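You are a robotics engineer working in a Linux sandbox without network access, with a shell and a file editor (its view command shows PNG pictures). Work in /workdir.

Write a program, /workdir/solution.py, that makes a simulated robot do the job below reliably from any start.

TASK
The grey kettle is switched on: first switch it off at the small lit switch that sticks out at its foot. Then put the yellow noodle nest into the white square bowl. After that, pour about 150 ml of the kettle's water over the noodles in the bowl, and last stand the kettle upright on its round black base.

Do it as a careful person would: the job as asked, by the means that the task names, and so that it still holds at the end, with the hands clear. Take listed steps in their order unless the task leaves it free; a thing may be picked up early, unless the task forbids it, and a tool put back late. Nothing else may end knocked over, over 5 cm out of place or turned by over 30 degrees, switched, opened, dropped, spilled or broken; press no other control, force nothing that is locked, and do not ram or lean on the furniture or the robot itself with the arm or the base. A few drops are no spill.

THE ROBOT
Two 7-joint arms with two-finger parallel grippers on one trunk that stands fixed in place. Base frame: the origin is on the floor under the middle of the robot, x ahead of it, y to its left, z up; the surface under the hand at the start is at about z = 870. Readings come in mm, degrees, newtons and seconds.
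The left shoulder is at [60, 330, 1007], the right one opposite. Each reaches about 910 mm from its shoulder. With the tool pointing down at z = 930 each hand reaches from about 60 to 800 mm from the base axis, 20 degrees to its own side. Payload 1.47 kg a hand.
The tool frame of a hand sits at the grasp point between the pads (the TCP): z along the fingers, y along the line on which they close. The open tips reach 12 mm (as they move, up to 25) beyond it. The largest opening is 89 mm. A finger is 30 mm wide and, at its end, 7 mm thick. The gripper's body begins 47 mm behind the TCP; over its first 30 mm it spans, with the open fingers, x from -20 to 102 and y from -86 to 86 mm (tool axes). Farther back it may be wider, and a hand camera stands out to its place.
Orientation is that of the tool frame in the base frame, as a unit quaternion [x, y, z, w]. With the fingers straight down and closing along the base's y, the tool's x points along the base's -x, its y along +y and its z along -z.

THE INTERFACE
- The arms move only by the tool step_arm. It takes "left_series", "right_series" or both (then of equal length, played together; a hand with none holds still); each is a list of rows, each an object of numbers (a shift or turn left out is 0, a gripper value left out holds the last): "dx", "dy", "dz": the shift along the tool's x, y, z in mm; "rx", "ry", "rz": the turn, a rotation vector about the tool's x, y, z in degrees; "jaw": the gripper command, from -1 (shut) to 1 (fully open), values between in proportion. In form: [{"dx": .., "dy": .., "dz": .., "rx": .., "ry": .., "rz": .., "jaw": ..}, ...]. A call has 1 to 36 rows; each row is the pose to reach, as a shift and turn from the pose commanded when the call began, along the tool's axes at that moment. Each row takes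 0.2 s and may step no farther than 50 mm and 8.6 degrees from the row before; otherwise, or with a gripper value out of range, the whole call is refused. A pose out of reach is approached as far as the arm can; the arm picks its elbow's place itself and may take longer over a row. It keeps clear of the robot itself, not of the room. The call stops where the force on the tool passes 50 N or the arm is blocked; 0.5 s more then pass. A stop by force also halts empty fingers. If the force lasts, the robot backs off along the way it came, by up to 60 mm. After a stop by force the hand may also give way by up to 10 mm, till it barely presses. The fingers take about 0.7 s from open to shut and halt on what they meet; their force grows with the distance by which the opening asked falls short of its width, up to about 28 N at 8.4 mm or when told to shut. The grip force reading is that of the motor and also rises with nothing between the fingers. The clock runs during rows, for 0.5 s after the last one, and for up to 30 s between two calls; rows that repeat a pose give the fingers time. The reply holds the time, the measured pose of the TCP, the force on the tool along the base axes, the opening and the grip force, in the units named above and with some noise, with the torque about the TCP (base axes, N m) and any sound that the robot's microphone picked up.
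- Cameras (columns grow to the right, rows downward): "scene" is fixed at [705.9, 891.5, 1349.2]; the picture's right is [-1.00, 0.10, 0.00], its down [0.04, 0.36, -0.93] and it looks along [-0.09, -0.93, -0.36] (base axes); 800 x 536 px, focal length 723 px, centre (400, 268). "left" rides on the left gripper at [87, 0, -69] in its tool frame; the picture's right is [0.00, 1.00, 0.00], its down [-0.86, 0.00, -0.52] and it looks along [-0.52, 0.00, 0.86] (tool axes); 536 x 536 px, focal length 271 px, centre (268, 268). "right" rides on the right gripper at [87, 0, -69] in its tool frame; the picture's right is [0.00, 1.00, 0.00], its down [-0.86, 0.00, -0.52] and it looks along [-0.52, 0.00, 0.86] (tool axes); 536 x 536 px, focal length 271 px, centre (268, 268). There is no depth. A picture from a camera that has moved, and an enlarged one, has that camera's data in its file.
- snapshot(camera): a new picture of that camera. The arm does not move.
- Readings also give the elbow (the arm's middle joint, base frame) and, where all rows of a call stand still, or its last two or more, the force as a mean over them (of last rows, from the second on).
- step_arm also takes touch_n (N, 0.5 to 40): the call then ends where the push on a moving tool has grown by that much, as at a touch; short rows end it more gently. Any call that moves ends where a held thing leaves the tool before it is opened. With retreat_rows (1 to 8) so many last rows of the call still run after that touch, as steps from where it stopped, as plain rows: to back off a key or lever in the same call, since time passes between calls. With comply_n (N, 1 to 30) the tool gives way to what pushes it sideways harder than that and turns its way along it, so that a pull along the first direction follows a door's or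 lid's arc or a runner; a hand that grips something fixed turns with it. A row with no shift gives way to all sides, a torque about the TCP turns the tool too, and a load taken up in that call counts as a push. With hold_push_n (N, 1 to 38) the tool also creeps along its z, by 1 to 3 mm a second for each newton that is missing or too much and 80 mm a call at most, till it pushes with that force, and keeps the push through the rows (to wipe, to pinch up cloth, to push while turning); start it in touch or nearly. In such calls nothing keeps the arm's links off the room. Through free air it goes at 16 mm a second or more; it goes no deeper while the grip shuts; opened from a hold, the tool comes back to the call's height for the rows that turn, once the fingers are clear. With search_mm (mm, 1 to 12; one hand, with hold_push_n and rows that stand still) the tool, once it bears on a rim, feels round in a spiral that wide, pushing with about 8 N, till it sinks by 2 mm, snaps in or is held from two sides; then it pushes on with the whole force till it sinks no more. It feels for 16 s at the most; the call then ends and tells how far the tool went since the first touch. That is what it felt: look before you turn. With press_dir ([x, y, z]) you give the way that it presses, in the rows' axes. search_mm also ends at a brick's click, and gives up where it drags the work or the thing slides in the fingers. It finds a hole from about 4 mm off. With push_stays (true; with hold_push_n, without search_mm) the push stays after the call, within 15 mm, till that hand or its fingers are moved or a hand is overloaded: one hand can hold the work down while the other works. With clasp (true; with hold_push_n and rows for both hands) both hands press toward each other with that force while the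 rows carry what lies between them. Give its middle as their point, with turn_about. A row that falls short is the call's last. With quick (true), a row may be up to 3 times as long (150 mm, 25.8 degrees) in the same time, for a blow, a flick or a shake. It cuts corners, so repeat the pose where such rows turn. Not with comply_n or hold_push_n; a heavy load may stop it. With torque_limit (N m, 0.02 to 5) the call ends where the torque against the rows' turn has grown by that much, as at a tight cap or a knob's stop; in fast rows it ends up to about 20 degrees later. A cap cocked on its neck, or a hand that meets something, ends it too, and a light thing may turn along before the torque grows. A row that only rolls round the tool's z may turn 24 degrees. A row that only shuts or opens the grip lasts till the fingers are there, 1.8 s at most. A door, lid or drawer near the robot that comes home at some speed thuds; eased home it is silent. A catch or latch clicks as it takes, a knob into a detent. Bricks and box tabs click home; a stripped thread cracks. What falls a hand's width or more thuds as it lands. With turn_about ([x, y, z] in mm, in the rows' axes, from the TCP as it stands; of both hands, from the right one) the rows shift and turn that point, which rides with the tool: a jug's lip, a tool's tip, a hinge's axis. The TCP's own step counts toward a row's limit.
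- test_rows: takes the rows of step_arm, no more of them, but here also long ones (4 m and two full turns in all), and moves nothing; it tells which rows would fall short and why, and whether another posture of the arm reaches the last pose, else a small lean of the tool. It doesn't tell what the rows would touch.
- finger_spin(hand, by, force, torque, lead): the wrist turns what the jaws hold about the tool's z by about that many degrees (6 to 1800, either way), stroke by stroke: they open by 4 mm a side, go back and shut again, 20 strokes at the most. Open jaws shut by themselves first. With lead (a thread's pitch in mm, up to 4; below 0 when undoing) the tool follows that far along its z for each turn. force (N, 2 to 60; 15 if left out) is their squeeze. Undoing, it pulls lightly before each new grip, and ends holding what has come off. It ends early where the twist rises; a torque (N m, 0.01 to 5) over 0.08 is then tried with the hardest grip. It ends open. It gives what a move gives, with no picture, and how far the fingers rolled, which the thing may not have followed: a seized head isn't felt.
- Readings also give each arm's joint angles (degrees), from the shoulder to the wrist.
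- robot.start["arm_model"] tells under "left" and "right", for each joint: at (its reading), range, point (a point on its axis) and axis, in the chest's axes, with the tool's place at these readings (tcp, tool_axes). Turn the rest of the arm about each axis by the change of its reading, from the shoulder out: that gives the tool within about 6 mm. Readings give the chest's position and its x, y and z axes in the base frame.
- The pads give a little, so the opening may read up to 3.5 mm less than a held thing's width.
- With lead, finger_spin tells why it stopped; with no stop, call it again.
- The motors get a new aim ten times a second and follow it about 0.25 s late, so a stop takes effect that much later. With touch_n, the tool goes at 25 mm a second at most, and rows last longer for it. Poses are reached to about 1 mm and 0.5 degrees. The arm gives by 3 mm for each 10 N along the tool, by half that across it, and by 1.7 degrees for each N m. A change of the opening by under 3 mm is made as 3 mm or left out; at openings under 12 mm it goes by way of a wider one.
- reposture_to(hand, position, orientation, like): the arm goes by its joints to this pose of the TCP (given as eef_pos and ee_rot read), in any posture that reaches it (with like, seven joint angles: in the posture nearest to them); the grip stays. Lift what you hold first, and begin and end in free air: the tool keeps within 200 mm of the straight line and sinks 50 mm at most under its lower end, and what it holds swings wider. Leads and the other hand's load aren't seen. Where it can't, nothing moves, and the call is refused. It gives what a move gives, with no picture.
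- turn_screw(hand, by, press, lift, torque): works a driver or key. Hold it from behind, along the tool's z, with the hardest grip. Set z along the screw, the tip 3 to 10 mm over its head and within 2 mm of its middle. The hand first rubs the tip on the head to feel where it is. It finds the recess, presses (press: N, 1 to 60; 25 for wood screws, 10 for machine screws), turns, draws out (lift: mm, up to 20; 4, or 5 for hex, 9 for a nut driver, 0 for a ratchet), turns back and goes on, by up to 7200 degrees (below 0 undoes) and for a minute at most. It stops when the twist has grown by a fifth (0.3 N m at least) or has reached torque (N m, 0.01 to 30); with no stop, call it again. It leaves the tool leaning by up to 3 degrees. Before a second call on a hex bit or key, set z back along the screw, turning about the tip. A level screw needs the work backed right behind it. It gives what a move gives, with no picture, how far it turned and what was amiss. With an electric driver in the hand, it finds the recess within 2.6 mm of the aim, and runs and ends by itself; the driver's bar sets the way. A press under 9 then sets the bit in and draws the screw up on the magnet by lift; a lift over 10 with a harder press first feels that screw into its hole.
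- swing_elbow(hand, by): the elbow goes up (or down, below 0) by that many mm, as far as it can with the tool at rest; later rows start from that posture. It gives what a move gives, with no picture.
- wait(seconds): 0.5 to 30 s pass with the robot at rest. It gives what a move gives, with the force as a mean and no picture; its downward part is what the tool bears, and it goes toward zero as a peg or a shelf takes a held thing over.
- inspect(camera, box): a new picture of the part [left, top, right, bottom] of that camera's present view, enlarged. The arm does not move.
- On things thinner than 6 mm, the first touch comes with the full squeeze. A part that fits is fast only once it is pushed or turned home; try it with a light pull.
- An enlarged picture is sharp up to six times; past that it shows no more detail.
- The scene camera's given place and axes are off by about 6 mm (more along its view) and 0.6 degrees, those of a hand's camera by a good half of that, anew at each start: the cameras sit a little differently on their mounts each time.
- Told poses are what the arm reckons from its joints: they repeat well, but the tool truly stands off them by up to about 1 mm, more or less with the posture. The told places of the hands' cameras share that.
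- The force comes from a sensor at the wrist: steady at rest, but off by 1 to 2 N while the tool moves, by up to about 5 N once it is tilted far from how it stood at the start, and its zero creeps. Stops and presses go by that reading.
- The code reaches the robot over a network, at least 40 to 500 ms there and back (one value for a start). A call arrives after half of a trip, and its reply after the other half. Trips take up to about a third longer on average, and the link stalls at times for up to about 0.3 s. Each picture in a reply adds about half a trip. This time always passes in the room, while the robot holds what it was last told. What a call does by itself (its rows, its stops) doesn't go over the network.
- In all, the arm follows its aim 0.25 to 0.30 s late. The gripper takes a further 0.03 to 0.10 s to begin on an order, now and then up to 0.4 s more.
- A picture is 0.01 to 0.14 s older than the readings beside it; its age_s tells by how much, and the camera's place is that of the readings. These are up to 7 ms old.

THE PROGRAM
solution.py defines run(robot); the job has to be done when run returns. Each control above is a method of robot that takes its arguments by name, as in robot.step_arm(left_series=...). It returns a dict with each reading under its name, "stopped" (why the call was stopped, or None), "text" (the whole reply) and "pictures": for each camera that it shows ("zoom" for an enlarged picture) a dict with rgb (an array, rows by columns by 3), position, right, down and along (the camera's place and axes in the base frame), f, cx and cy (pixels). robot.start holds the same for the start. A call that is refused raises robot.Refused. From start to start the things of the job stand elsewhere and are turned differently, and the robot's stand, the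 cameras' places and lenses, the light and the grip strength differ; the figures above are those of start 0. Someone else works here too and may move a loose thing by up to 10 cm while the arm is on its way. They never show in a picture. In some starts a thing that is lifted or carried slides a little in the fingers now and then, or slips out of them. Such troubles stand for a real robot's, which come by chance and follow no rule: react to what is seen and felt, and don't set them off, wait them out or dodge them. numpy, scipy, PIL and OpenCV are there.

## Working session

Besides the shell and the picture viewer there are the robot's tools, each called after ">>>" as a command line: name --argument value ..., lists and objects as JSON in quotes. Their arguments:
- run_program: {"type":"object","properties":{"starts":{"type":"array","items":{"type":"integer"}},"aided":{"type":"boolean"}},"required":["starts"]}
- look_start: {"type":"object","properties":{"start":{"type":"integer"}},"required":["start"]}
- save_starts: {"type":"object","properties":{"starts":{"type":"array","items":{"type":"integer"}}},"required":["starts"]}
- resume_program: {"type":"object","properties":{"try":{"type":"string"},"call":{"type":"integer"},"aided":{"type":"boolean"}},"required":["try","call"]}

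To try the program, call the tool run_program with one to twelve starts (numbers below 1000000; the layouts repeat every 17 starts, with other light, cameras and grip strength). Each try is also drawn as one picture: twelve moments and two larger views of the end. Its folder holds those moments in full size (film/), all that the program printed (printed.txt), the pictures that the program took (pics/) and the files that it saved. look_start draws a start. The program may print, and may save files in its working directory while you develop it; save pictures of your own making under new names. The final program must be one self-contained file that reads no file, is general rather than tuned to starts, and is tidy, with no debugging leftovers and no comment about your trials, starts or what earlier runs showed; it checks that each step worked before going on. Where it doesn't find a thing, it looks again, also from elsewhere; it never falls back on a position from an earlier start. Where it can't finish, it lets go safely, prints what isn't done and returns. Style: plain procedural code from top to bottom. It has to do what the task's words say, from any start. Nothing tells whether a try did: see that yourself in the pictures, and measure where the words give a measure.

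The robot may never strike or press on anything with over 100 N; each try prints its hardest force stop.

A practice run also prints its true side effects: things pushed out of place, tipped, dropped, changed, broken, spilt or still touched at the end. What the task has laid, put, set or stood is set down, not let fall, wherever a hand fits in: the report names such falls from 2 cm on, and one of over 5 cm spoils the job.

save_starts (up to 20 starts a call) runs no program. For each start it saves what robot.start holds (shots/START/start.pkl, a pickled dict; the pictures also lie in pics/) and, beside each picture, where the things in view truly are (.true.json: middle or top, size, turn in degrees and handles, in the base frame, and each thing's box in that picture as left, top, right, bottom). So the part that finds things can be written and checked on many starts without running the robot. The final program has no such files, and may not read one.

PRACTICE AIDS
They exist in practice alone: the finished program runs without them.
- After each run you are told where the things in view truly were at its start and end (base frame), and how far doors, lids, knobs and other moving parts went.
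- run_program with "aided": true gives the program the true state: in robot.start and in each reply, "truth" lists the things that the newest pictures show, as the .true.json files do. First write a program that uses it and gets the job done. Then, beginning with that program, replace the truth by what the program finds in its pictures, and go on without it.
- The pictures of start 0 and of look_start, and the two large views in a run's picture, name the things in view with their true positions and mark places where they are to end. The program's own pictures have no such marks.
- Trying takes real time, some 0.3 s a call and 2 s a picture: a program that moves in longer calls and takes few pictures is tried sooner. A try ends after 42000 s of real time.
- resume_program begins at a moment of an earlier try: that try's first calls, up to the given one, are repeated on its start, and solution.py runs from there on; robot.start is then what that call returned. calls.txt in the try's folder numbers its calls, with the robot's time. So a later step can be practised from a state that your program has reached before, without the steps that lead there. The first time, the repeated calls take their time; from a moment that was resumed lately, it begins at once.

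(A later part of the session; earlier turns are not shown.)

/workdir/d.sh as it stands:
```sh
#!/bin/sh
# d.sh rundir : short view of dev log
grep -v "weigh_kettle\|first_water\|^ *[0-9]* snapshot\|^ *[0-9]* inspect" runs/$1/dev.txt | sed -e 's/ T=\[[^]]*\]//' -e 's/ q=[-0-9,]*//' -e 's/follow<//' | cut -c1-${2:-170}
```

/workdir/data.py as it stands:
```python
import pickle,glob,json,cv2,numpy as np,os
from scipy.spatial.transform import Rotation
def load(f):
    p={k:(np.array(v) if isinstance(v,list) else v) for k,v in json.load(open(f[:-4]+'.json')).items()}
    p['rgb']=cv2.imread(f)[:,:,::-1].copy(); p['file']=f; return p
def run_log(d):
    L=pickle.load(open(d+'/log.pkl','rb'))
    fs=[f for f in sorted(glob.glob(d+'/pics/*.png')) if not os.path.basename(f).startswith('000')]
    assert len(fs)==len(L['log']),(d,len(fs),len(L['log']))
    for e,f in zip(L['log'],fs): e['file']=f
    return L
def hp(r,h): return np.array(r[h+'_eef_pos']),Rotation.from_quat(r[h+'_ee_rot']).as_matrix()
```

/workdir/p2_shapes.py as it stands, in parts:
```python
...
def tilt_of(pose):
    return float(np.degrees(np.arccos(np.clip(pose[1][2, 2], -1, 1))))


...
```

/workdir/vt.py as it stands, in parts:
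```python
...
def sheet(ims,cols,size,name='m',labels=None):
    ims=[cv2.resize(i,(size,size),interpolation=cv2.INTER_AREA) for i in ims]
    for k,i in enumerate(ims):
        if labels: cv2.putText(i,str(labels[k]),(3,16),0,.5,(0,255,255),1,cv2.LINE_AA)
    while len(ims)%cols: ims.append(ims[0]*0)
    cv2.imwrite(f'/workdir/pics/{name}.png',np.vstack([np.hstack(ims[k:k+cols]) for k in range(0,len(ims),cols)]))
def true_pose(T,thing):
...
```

View /workdir/pics/m.png

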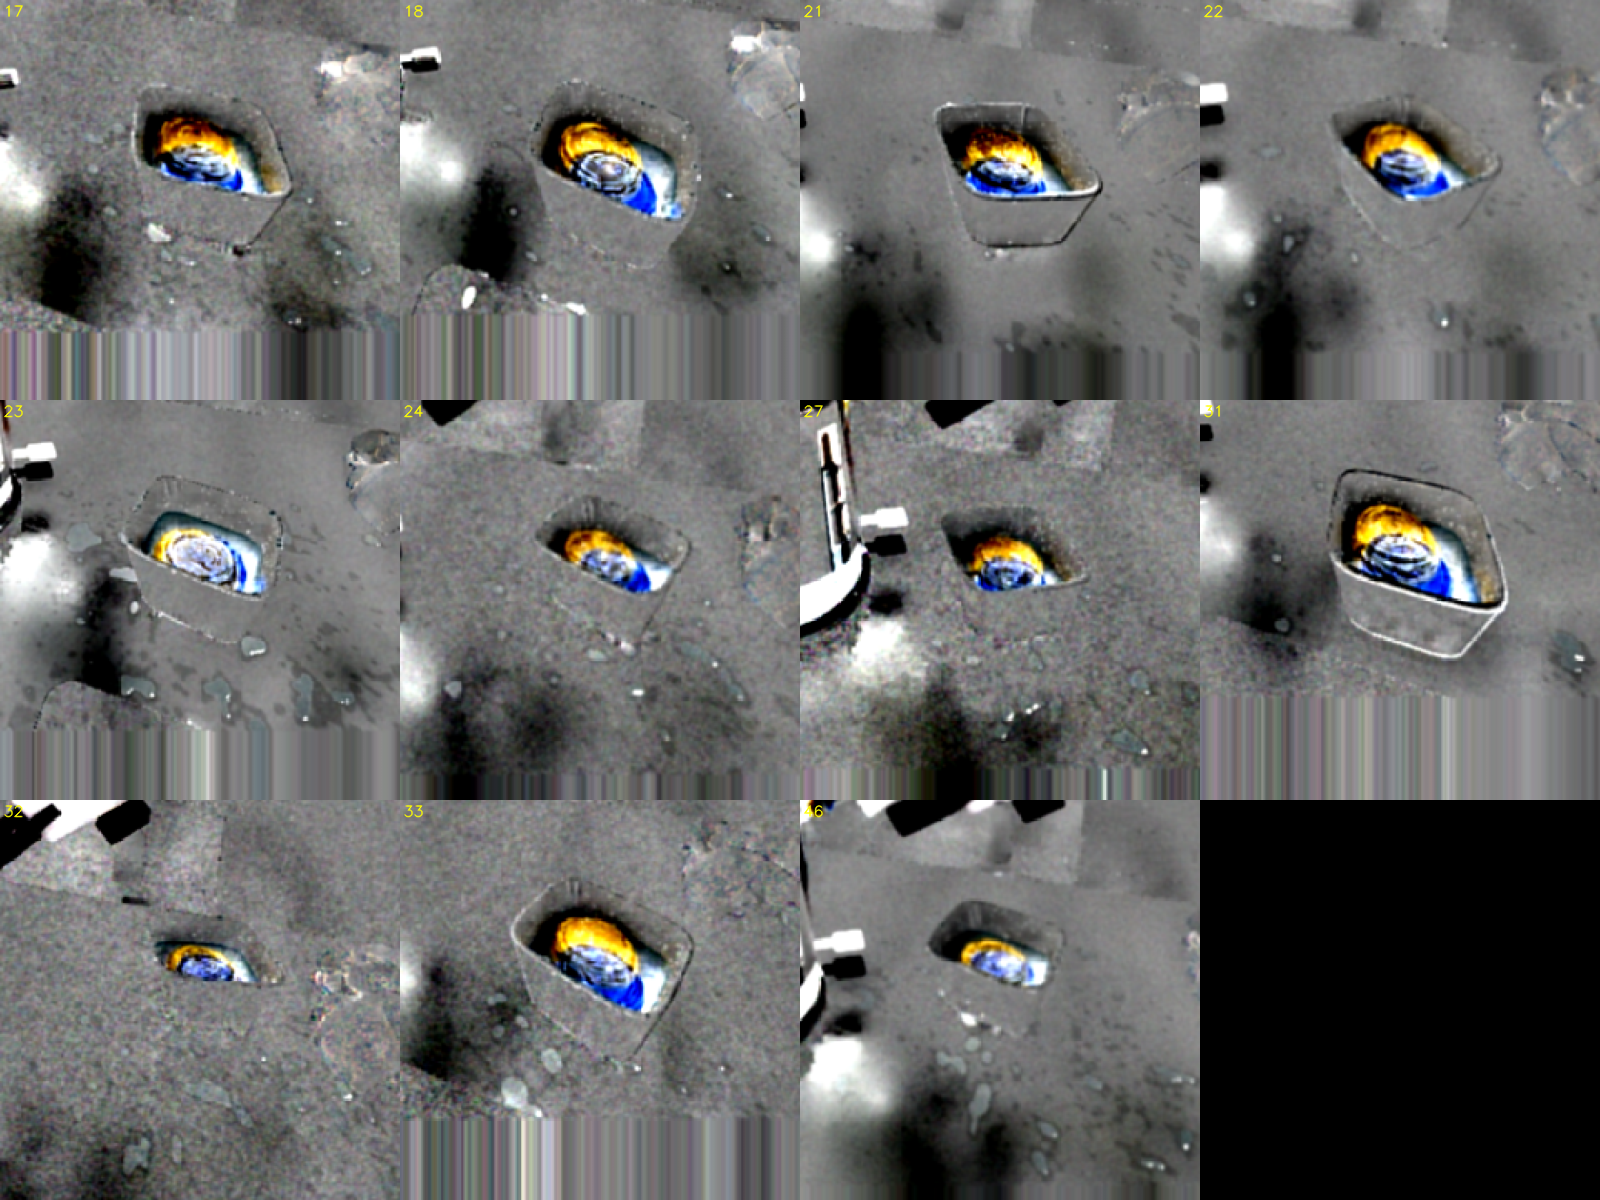

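```bash
cd /workdir; cat > w4.py <<'E'
exec(open('vt.py').read())
ims=[];lab=[]
for s in sys.argv[2:]:
    d=f'runs/{sys.argv[1]}_start{s}'
    L=run_log(d)['log']
    W=[e for e in L if 'water_in_bowl' in e['who']]
    W=[e for e in W if tilt_of(true_pose(e['T'],'kettle'))>72.5][:10]
    W+=W[-1:]*(10-len(W))
    for e in W:
        im=cv2.imread(e['file'])[::-1,::-1]; T=e['T']
        im=np.clip((im/np.percentile(im,97))**1.0*255,0,255).astype(np.uint8)
        ims.append(im); lab.append(f"{s} {tilt_of(true_pose(T,'kettle')):.1f} n{T['noodle nest']['centre'][2]:.0f}/{T['noodle nest']['tilt']:.0f}")
sheet(ims,5,380,'m',lab)
E
python3 w4.py 022 23 21
```

```text
(no output)
```

View /workdir/pics/m.png

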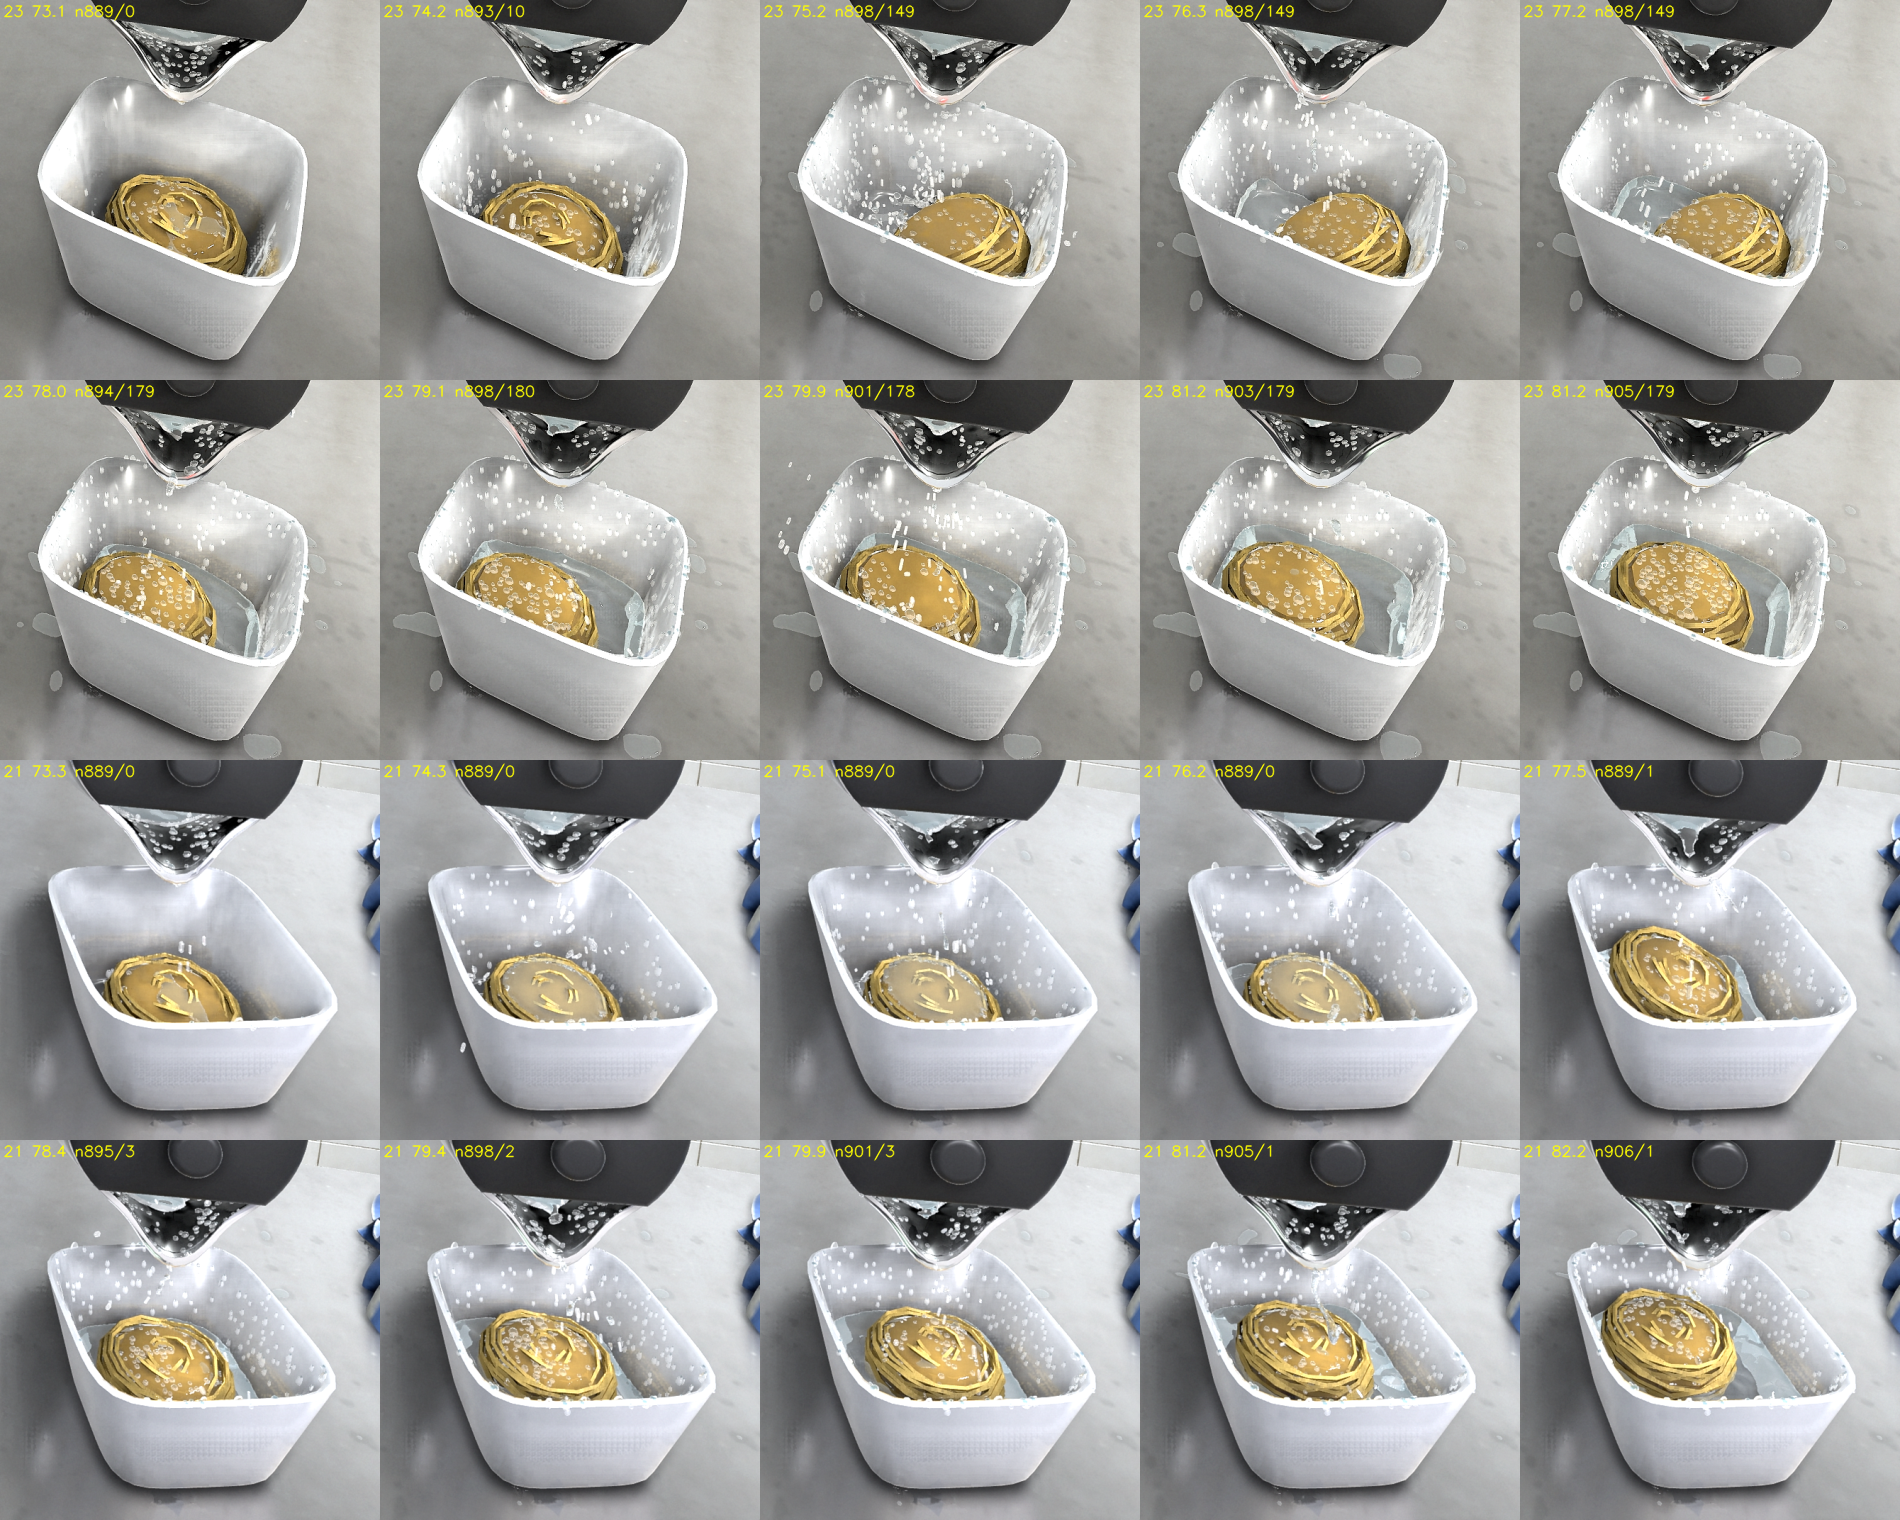

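```bash
cd /workdir; ./d.sh 022_start31 170 | sed -n '1,62p'; echo; ./d.sh 022_start27 170 | sed -n '36,110p'
```

```text
      SPOT kettle True [859.   9.] err [-0.9 11.9 -2.5] 0.00/0.00 1.00/0.82* 1.00/0.46 1.00/0.81*
      SPOT bowl True [540.  63.] err [ 1.3 14.9  0. ] 1.00/0.24 1.00/1.00* 1.00/0.31 1.00/0.39
      SPOT nest True [345. 167.] err [ 3.5 15.8  0. ] 0.00/0.00 1.00/1.00* 1.00/1.00* 1.00/1.00*
  1   8.4 [15] swing<travel<go_to_view r p=[ 597.6  -75.8 1130.1] F=[0.  0.  0.2] gap=88.8/0
      SPOT kettle True [858.  -5.] err [-2.  -2.1 -0.4] 1.00/0.24 1.00/0.72* 1.00/0.72* 1.00/0.32
      SPOT bowl True [610. 182.] err [ 71.  133.8   0.1] 0.00/0.00 0.28/1.00 0.84/0.60* 0.72/0.55
  3  12.1 [22] move<hover r p=[ 679.9 -105.4 1024. ] F=[-0.2 -0.1 -0.3] gap=42.0/0
      SPOT bowl True [753. 239.] err [214.3 191.2  -0.4] 0.00/0.00 0.40/0.88* 0.34/0.52 0.44/0.49
      SPOT kettle True [860.  -6.] err [-0.2 -3.  -0.6] 0.76/0.69*
  5  14.4 [25] move<flip_switch r p=[707.4 -91.7 956.1] F=[0.1 0.4 0.2] gap=42.0/0
      SPOT bowl False [753. 239.] err [214.3 191.2  -0.4] 0.00/0.00* 0.60/0.31 0.49/0.49 0.46/0.38
      SPOT kettle True [860.  -6.] err [ 0.1 -3.1 -0.4] 0.49/0.72*
  7  18.8 [30] flip_switch<switch_off r p=[754.1 -65.3 905.8] F=[ 0.   0.  -0.1] gap=42.0/0
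  8  20.4 [32] set_gap<flip_switch r p=[753.6 -64.2 905.6] F=[-1.8  1.6  0.2] gap=25.9/28
  9  23.1 [39] flip_switch<switch_off r p=[754.1 -64.2 917.6] F=[-0.4  2.9  3. ] gap=25.9/28 heard: click
      ~ kettle switch [764.  -58.  907.    0.8   0. ] 
 10  25.6 [42] set_gap<flip_switch r p=[754.2 -64.3 918. ] F=[-0.   0.2  0.2] gap=42.5/0
 11  28.3 [44] move<flip_switch r p=[ 681.5 -107.1 1022.2] F=[0.2 0.3 0.2] gap=42.5/0
 12  29.1 [45] move<hover r p=[ 682.5 -107.3 1023.1] F=[-0.1  0.2  0.1] gap=42.5/0
      SPOT bowl False [753. 239.] err [214.3 191.2  -0.4] 0.35/0.75* 0.35/0.93* 0.24/0.68 0.36/0.41
      SPOT kettle True [860.  -6.] err [-0.3 -3.2  0.1] 0.75/0.66*
 14  34.6 [55] move<park r p=[ 640.8 -122.5 1109.6] F=[ 0.2  0.1 -0.2] gap=42.5/0
 15  36.5 [57] swing<park<reach_nest r p=[ 399.4 -370.3 1170.2] F=[ 0.1 -0.2  0. ] gap=42.5/0
 16  40.2 [60] swing<travel<hover l p=[ 345.1  167.  1110. ] F=[-0.2 -0.4 -0.1] gap=88.8/0
 17  41.6 [62] move<travel l p=[ 343.8  166.7 1010. ] F=[-0.1 -0.2 -0.3] gap=82.1/0
      SPOT nest True [343. 151.] err [2.  0.1 0. ] 1.00/1.00*
 19  45.8 [69] move<hover l p=[ 342.5  150.8 1010. ] F=[-0.1 -0.1 -0.5] gap=82.1/0
      SPOT nest True [343. 150.] err [ 1.7 -1.2  0. ] 1.00/1.00*
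 21  47.2 [71] move<reach_nest l p=[342.8 149.  940.2] F=[-0.2  0.  -0.5] gap=82.1/0
      SPOT nest True [343. 148.] err [ 1.8 -2.8  0. ] 1.00/0.96*
 23  48.4 [73] move<grip_nest l p=[342.7 148.2 927.3] F=[ 0.  -0.1 -0.3] gap=82.1/0
 24  50.3 [74] feel<grip_nest l p=[342.9 148.8 898.5] F=[-0.2  0.  -0.3] gap=82.1/0
 25  52.1 [76] set_gap<<genexpr> l p=[342.8 148.8 899. ] F=[-0.6 -0.1  0.7] gap=61.7/6
 26  54.5 [79] move<rise_clear l p=[ 343.3  148.8 1034. ] F=[-0.2 -0.4 -0.8] gap=61.7/6
      ~ noodle nest [ 341.  151. 1019.    0.    0.] 163.0
 27  56.4 [81] move<travel l p=[ 343.3  149.3 1109.9] F=[-0.2 -0.1 -0.5] gap=61.7/6
      ~ noodle nest [ 341.  151. 1095.    0.    0.] 163.0
 28  58.7 [84] swing<travel<hover l p=[ 715.7  243.9 1109.5] F=[ 0.  -0.1 -0.6] gap=61.7/6
      ~ noodle nest [ 714.  246. 1095.    0.    0.] 150.0
 29  60.2 [86] move<travel l p=[ 753.1  239.6 1033.9] F=[-0.2 -0.3 -0.5] gap=61.7/6
      ~ noodle nest [ 752.  242. 1019.    0.    0.] 151.0
      SPOT bowl True [760. 243.] err [220.8 195.   -0.6] 0.56/0.58 0.55/0.52 0.57/0.61* 0.45/0.56
 31  62.3 [92] move<enter_bowl l p=[760.  243.6 981.1] F=[-0.4 -0.2 -0.5] gap=61.7/5
      ~ noodle nest [758. 246. 966.   0.   0.] 150.0
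      SPOT bowl True [760. 243.] err [221.1 194.9   0.3] 0.54/0.65* 0.49/0.54 0.68/0.31 0.54/0.44
 33  64.0 [95] move<enter_bowl l p=[759.8 242.5 969.8] F=[ 0.  -0.2 -0.6] gap=61.7/5
      ~ noodle nest [758. 245. 955.   0.   0.] 150.0
 34  65.4 [97] feel<enter_bowl l p=[760.8 242.4 962.9] F=[-0.2 -0.1  0.1] gap=61.7/6 stopped in row 4 (left hand): the force on the tool changed by as much as was asked; 
      ~ noodle nest [759. 245. 948.   0.   0.] 150.0
 35  67.0 [99] move<rise_clear l p=[ 759.9  242.4 1033.2] F=[-0.3  0.1 -0.9] gap=61.7/6
      ~ noodle nest [ 758.  245. 1019.    0.    0.] 150.0
      SPOT bowl True [758. 243.] err [218.7 195.1  -0.6] 0.55/0.68* 0.54/0.53 0.55/0.66* 0.60/0.48
 37  68.7 [102] move<hover l p=[ 757.5  243.5 1034.2] F=[-0.2 -0.1 -0.8] gap=61.7/6
      ~ noodle nest [ 756.  246. 1020.    0.    1.] 150.0
      SPOT bowl True [757. 243.] err [218.4 194.8  -0.6] 0.56/0.71* 0.57/0.50 0.44/0.54 0.38/0.60
 39  70.8 [105] move<enter_bowl l p=[757.8 243.1 981.7] F=[-0.2 -0.1 -0.4] gap=61.7/5
      ~ noodle nest [756. 245. 967.   0.   0.] 150.0
      SPOT bowl True [758. 243.] err [219.2 194.9  -0.5] 0.54/0.77* 0.69/0.40 0.30/0.54 0.51/0.46
 41  72.4 [109] move<enter_bowl l p=[758.  242.  968.9] F=[-0.2  0.  -0.5] gap=61.7/5
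      ~ noodle nest [756. 244. 954.   0.   0.] 150.0
 42  73.7 [110] feel<enter_bowl l p=[758.5 242.3 963. ] F=[-0.2  0.   0.3] gap=61.7/6 stopped in row 3 (left hand): the force on the tool changed by as much as was asked;
      ~ noodle nest [757. 245. 948.   0.   1.] 150.0

 27  59.8 [83] move<travel r p=[ 624.2  116.8 1033.7] F=[-0.1  0.2 -0.2] gap=65.5/0
      SPOT bowl False [624. 117.] err [ 43.3 155.1 -30. ] 0.90/0.14* 0.85/0.46 0.82/0.27 0.36/0.52
 29  62.3 [86] move<travel r p=[ 594.2   93.3 1110.5] F=[ 0.1  0.  -0.5] gap=65.5/0
 30  65.3 [91] swing<travel<go_to_view r p=[ 394.7  -34.4 1130.2] F=[-0.1  0.2 -0.8] gap=65.5/0
      SPOT bowl True [582. -37.] err [ 1.1  1.4 -0.4] 1.00/0.12 0.88/0.89* 1.00/0.38 0.88/0.41
 32  68.6 [94] swing<travel<hover r p=[ 549.9  -55.2 1110.3] F=[-0.2  0.  -0.2] gap=65.5/0
 33  70.1 [96] move<travel r p=[ 581.5  -36.4 1033.9] F=[-0.1  0.2  0. ] gap=65.5/0
      SPOT bowl True [583. -38.] err [ 2.1 -0.4 -0.1] 0.90/0.74* 0.90/0.74* 0.84/0.45 0.44/0.43
 35  72.5 [99] move<enter_bowl r p=[582.8 -38.7 980.6] F=[-0.4  0.3 -0.4] gap=65.5/0
      SPOT bowl True [583. -39.] err [ 2.  -1.1  0.4] 0.76/0.80*
 37  73.9 [100] move<enter_bowl r p=[582.8 -38.6 969.3] F=[-0.2  0.2 -0.1] gap=65.5/0
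 38  77.5 [104] feel<enter_bowl r p=[583.4 -39.  908.7] F=[0.5 0.3 0.1] gap=65.5/0 stopped in row 13 (right hand): the force on the tool changed by as much as was asked; 
 39  81.4 [108] slide_bowl<switch_off r p=[645.9 -60.9 911.5] F=[ 0.   0.  -0.4] gap=65.5/0
      ~ square bowl [646. -60. 904.   0.   0.] -59.0
 40  83.8 [111] move<rise_clear r p=[ 645.8  -61.1 1034.6] F=[-0.1  0.3 -0.7] gap=65.5/0
      SPOT bowl True [648. -61.] err [ 1.7 -0.8 -0.1] 0.91/0.75* 0.91/0.73* 0.82/0.42 0.93/0.26
 42  89.0 [117] swing<park<reach_nest l p=[ 399.8  369.8 1170.2] F=[ 0.  -0.1 -0.5] gap=88.9/0
 43  90.6 [119] move<travel r p=[ 611.3  -76.6 1110.3] F=[ 0.2  0.3 -0.2] gap=65.5/0
 44  92.4 [120] swing<travel<hover r p=[ 317.5   52.6 1110.1] F=[ 0.  -0.3 -0.1] gap=65.5/0
 45  94.2 [121] move<travel r p=[ 331.3   69.1 1009.7] F=[-0.1  0.5  0.4] gap=81.5/0
      SPOT nest True [351.  67.] err [2.7 3.3 0. ] 1.00/1.00*
 47  96.2 [124] move<hover r p=[ 350.7   66.9 1010.3] F=[0. 0. 0.] gap=81.5/0
      SPOT nest True [351.  64.] err [3.5 0.4 0. ] 1.00/1.00*
 49  97.8 [128] move<reach_nest r p=[351.5  65.3 939.8] F=[0.2 0.1 0.2] gap=81.5/0
      SPOT nest True [352.  68.] err [4.2 3.7 0. ] 1.00/1.00*
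 51  99.4 [129] move<grip_nest r p=[352.1  67.2 927.5] F=[-0.2  0.4 -0.1] gap=81.5/0
 52 101.3 [131] feel<grip_nest r p=[352.5  67.5 898.1] F=[-0.1  0.2 -0.2] gap=81.5/0
 53 103.2 [133] set_gap<<genexpr> r p=[352.5  67.7 898.9] F=[-0.2  0.1  0.8] gap=61.2/6
 54 105.7 [136] move<rise_clear r p=[ 351.9   68.3 1033.4] F=[ 0.1  0.4 -0.8] gap=60.9/6
      ~ noodle nest [ 348.   64. 1018.    0.    0.] 151.0
 55 107.5 [138] move<travel r p=[ 340.4   53.5 1110.3] F=[0.  0.1 0.1] gap=58.4/0 heard: thud stopped in row 4 (right hand): the held thing left the tool; the commanded p
      ~ noodle nest [339.  53. 892.   0.  18.] 154.0
 56 109.2 [140] set_gap<nest_into_bowl r p=[ 340.4   53.5 1110.4] F=[ 0.   0.1 -0. ] gap=64.4/0
      ~ noodle nest [340.  50. 884.   0.   0.] 155.0
 57 111.1 [141] set_gap<nest_into_bowl r p=[ 340.4   53.5 1110.3] F=[ 0.   0.2 -0. ] gap=81.5/0
      SPOT nest True [342.  51.] err [2.4 1.5 0. ] 1.00/1.00*
 59 114.0 [144] move<hover r p=[ 341.8   51.4 1009.9] F=[0.1 0.5 0. ] gap=81.5/0
      SPOT nest True [344.  51.] err [3.7 1.2 0. ] 1.00/1.00*
 61 115.9 [148] move<hover r p=[ 344.3   51.7 1009.9] F=[-0.1  0.6  0. ] gap=81.5/0
      SPOT nest True [344.  51.] err [3.5 1.3 0. ] 1.00/1.00*
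 63 117.6 [149] move<reach_nest r p=[343.2  51.5 940.2] F=[0.  0.4 0.1] gap=81.5/0
      SPOT nest True [344.  54.] err [4. 4. 0.] 1.00/1.00*
 65 119.0 [151] move<grip_nest r p=[344.1  53.4 928.2] F=[0.  0.7 0. ] gap=81.5/0
 66 121.1 [153] feel<grip_nest r p=[344.   54.3 897.8] F=[ 0.   0.5 -0.2] gap=81.5/0
 67 123.0 [155] set_gap<<genexpr> r p=[343.9  54.3 898. ] F=[-0.1  0.4  0.6] gap=61.2/6
 68 125.5 [158] move<rise_clear r p=[ 344.6   54.4 1034.2] F=[ 0.1  0.5 -0.9] gap=61.2/6
      ~ noodle nest [ 341.   50. 1020.    0.    0.] 155.0
 69 127.3 [160] move<travel r p=[ 335.3   43.  1109.5] F=[-0.1  0.5 -0.5] gap=58.4/0 heard: thud stopped in row 4 (right hand): the held thing left the tool; the commande
      ~ noodle nest [323.  58. 893.   0.   1.] 151.0
 70 129.0 [161] set_gap<nest_into_bowl r p=[ 335.4   43.  1109.6] F=[-0.1  0.5 -0.4] gap=64.4/0
      ~ noodle nest [327.  62. 884.   0.   0.] 148.0
 71 130.7 [162] set_gap<nest_into_bowl r p=[ 335.4   43.  1109.6] F=[-0.1  0.5 -0.4] gap=81.5/0
      SPOT nest True [329.  63.] err [2.5 0.8 0. ] 1.00/1.00*
 73 133.6 [167] move<hover r p=[ 329.7   62.7 1009.7] F=[-0.3  0.3 -0.2] gap=81.5/0
      SPOT nest True [330.  64.] err [3.4 1.7 0. ] 1.00/1.00*
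      SPOT nest True [330.  64.] err [3.5 1.6 0. ] 1.00/1.00*
 76 136.1 [171] move<reach_nest r p=[330.   63.3 939.9] F=[-0.2  0.  -0.3] gap=81.5/0
      SPOT nest True [331.  66.] err [3.9 4.2 0. ] 1.00/1.00*
 78 137.5 [173] move<grip_nest r p=[331.5  66.4 928.2] F=[ 0.   0.6 -0.3] gap=81.5/0
 79 139.7 [174] feel<grip_nest r p=[330.8  66.3 898.2] F=[-0.1  0.2 -0.3] gap=81.5/0
 80 141.4 [176] set_gap<<genexpr> r p=[330.8  66.3 898.5] F=[-0.2  0.   0.7] gap=61.2/7
 81 143.9 [179] move<rise_clear r p=[ 330.5   66.  1033.8] F=[ 0.1  0.4 -0.9] gap=61.2/6
      ~ noodle nest [ 327.   62. 1019.    0.    0.] 148.0
 82 145.6 [181] move<travel r p=[ 320.8   53.7 1110.2] F=[ 0.3  0.2 -0.5] gap=61.2/6
      ~ noodle nest [ 317.   49. 1096.    0.    0.] 148.0
 83 147.6 [183] swing<travel<hover r p=[ 613.7  -76.7 1110.8] F=[ 0.1  0.1 -0.4] gap=61.2/6
      ~ noodle nest [ 608.  -75. 1096.    0.    0.] 78.0
 84 149.1 [185] move<travel r p=[ 646.8  -61.1 1032.5] F=[ 0.2  0.4 -0.5] gap=61.2/6
      ~ noodle nest [ 641.  -59. 1018.    0.    1.] 78.0
      SPOT bowl True [647. -60.] err [ 1.5 -0.4  0. ] 0.72/0.78* 0.72/0.52* 0.68/0.24 0.66/0.57
 86 151.3 [189] move<enter_bowl r p=[647.6 -60.4 982. ] F=[ 0.1  0.2 -0.6] gap=61.2/6
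      ~ noodle nest [642. -58. 967.   0.   0.] 78.0
      SPOT bowl True [647. -60.] err [ 1.5 -0.4 -0. ] 0.57/0.83*
 88 152.8 [192] move<enter_bowl r p=[647.7 -60.3 969.1] F=[ 0.1  0.  -0.6] gap=61.2/6
      ~ noodle nest [642. -58. 955.   0.   0.] 78.0
```

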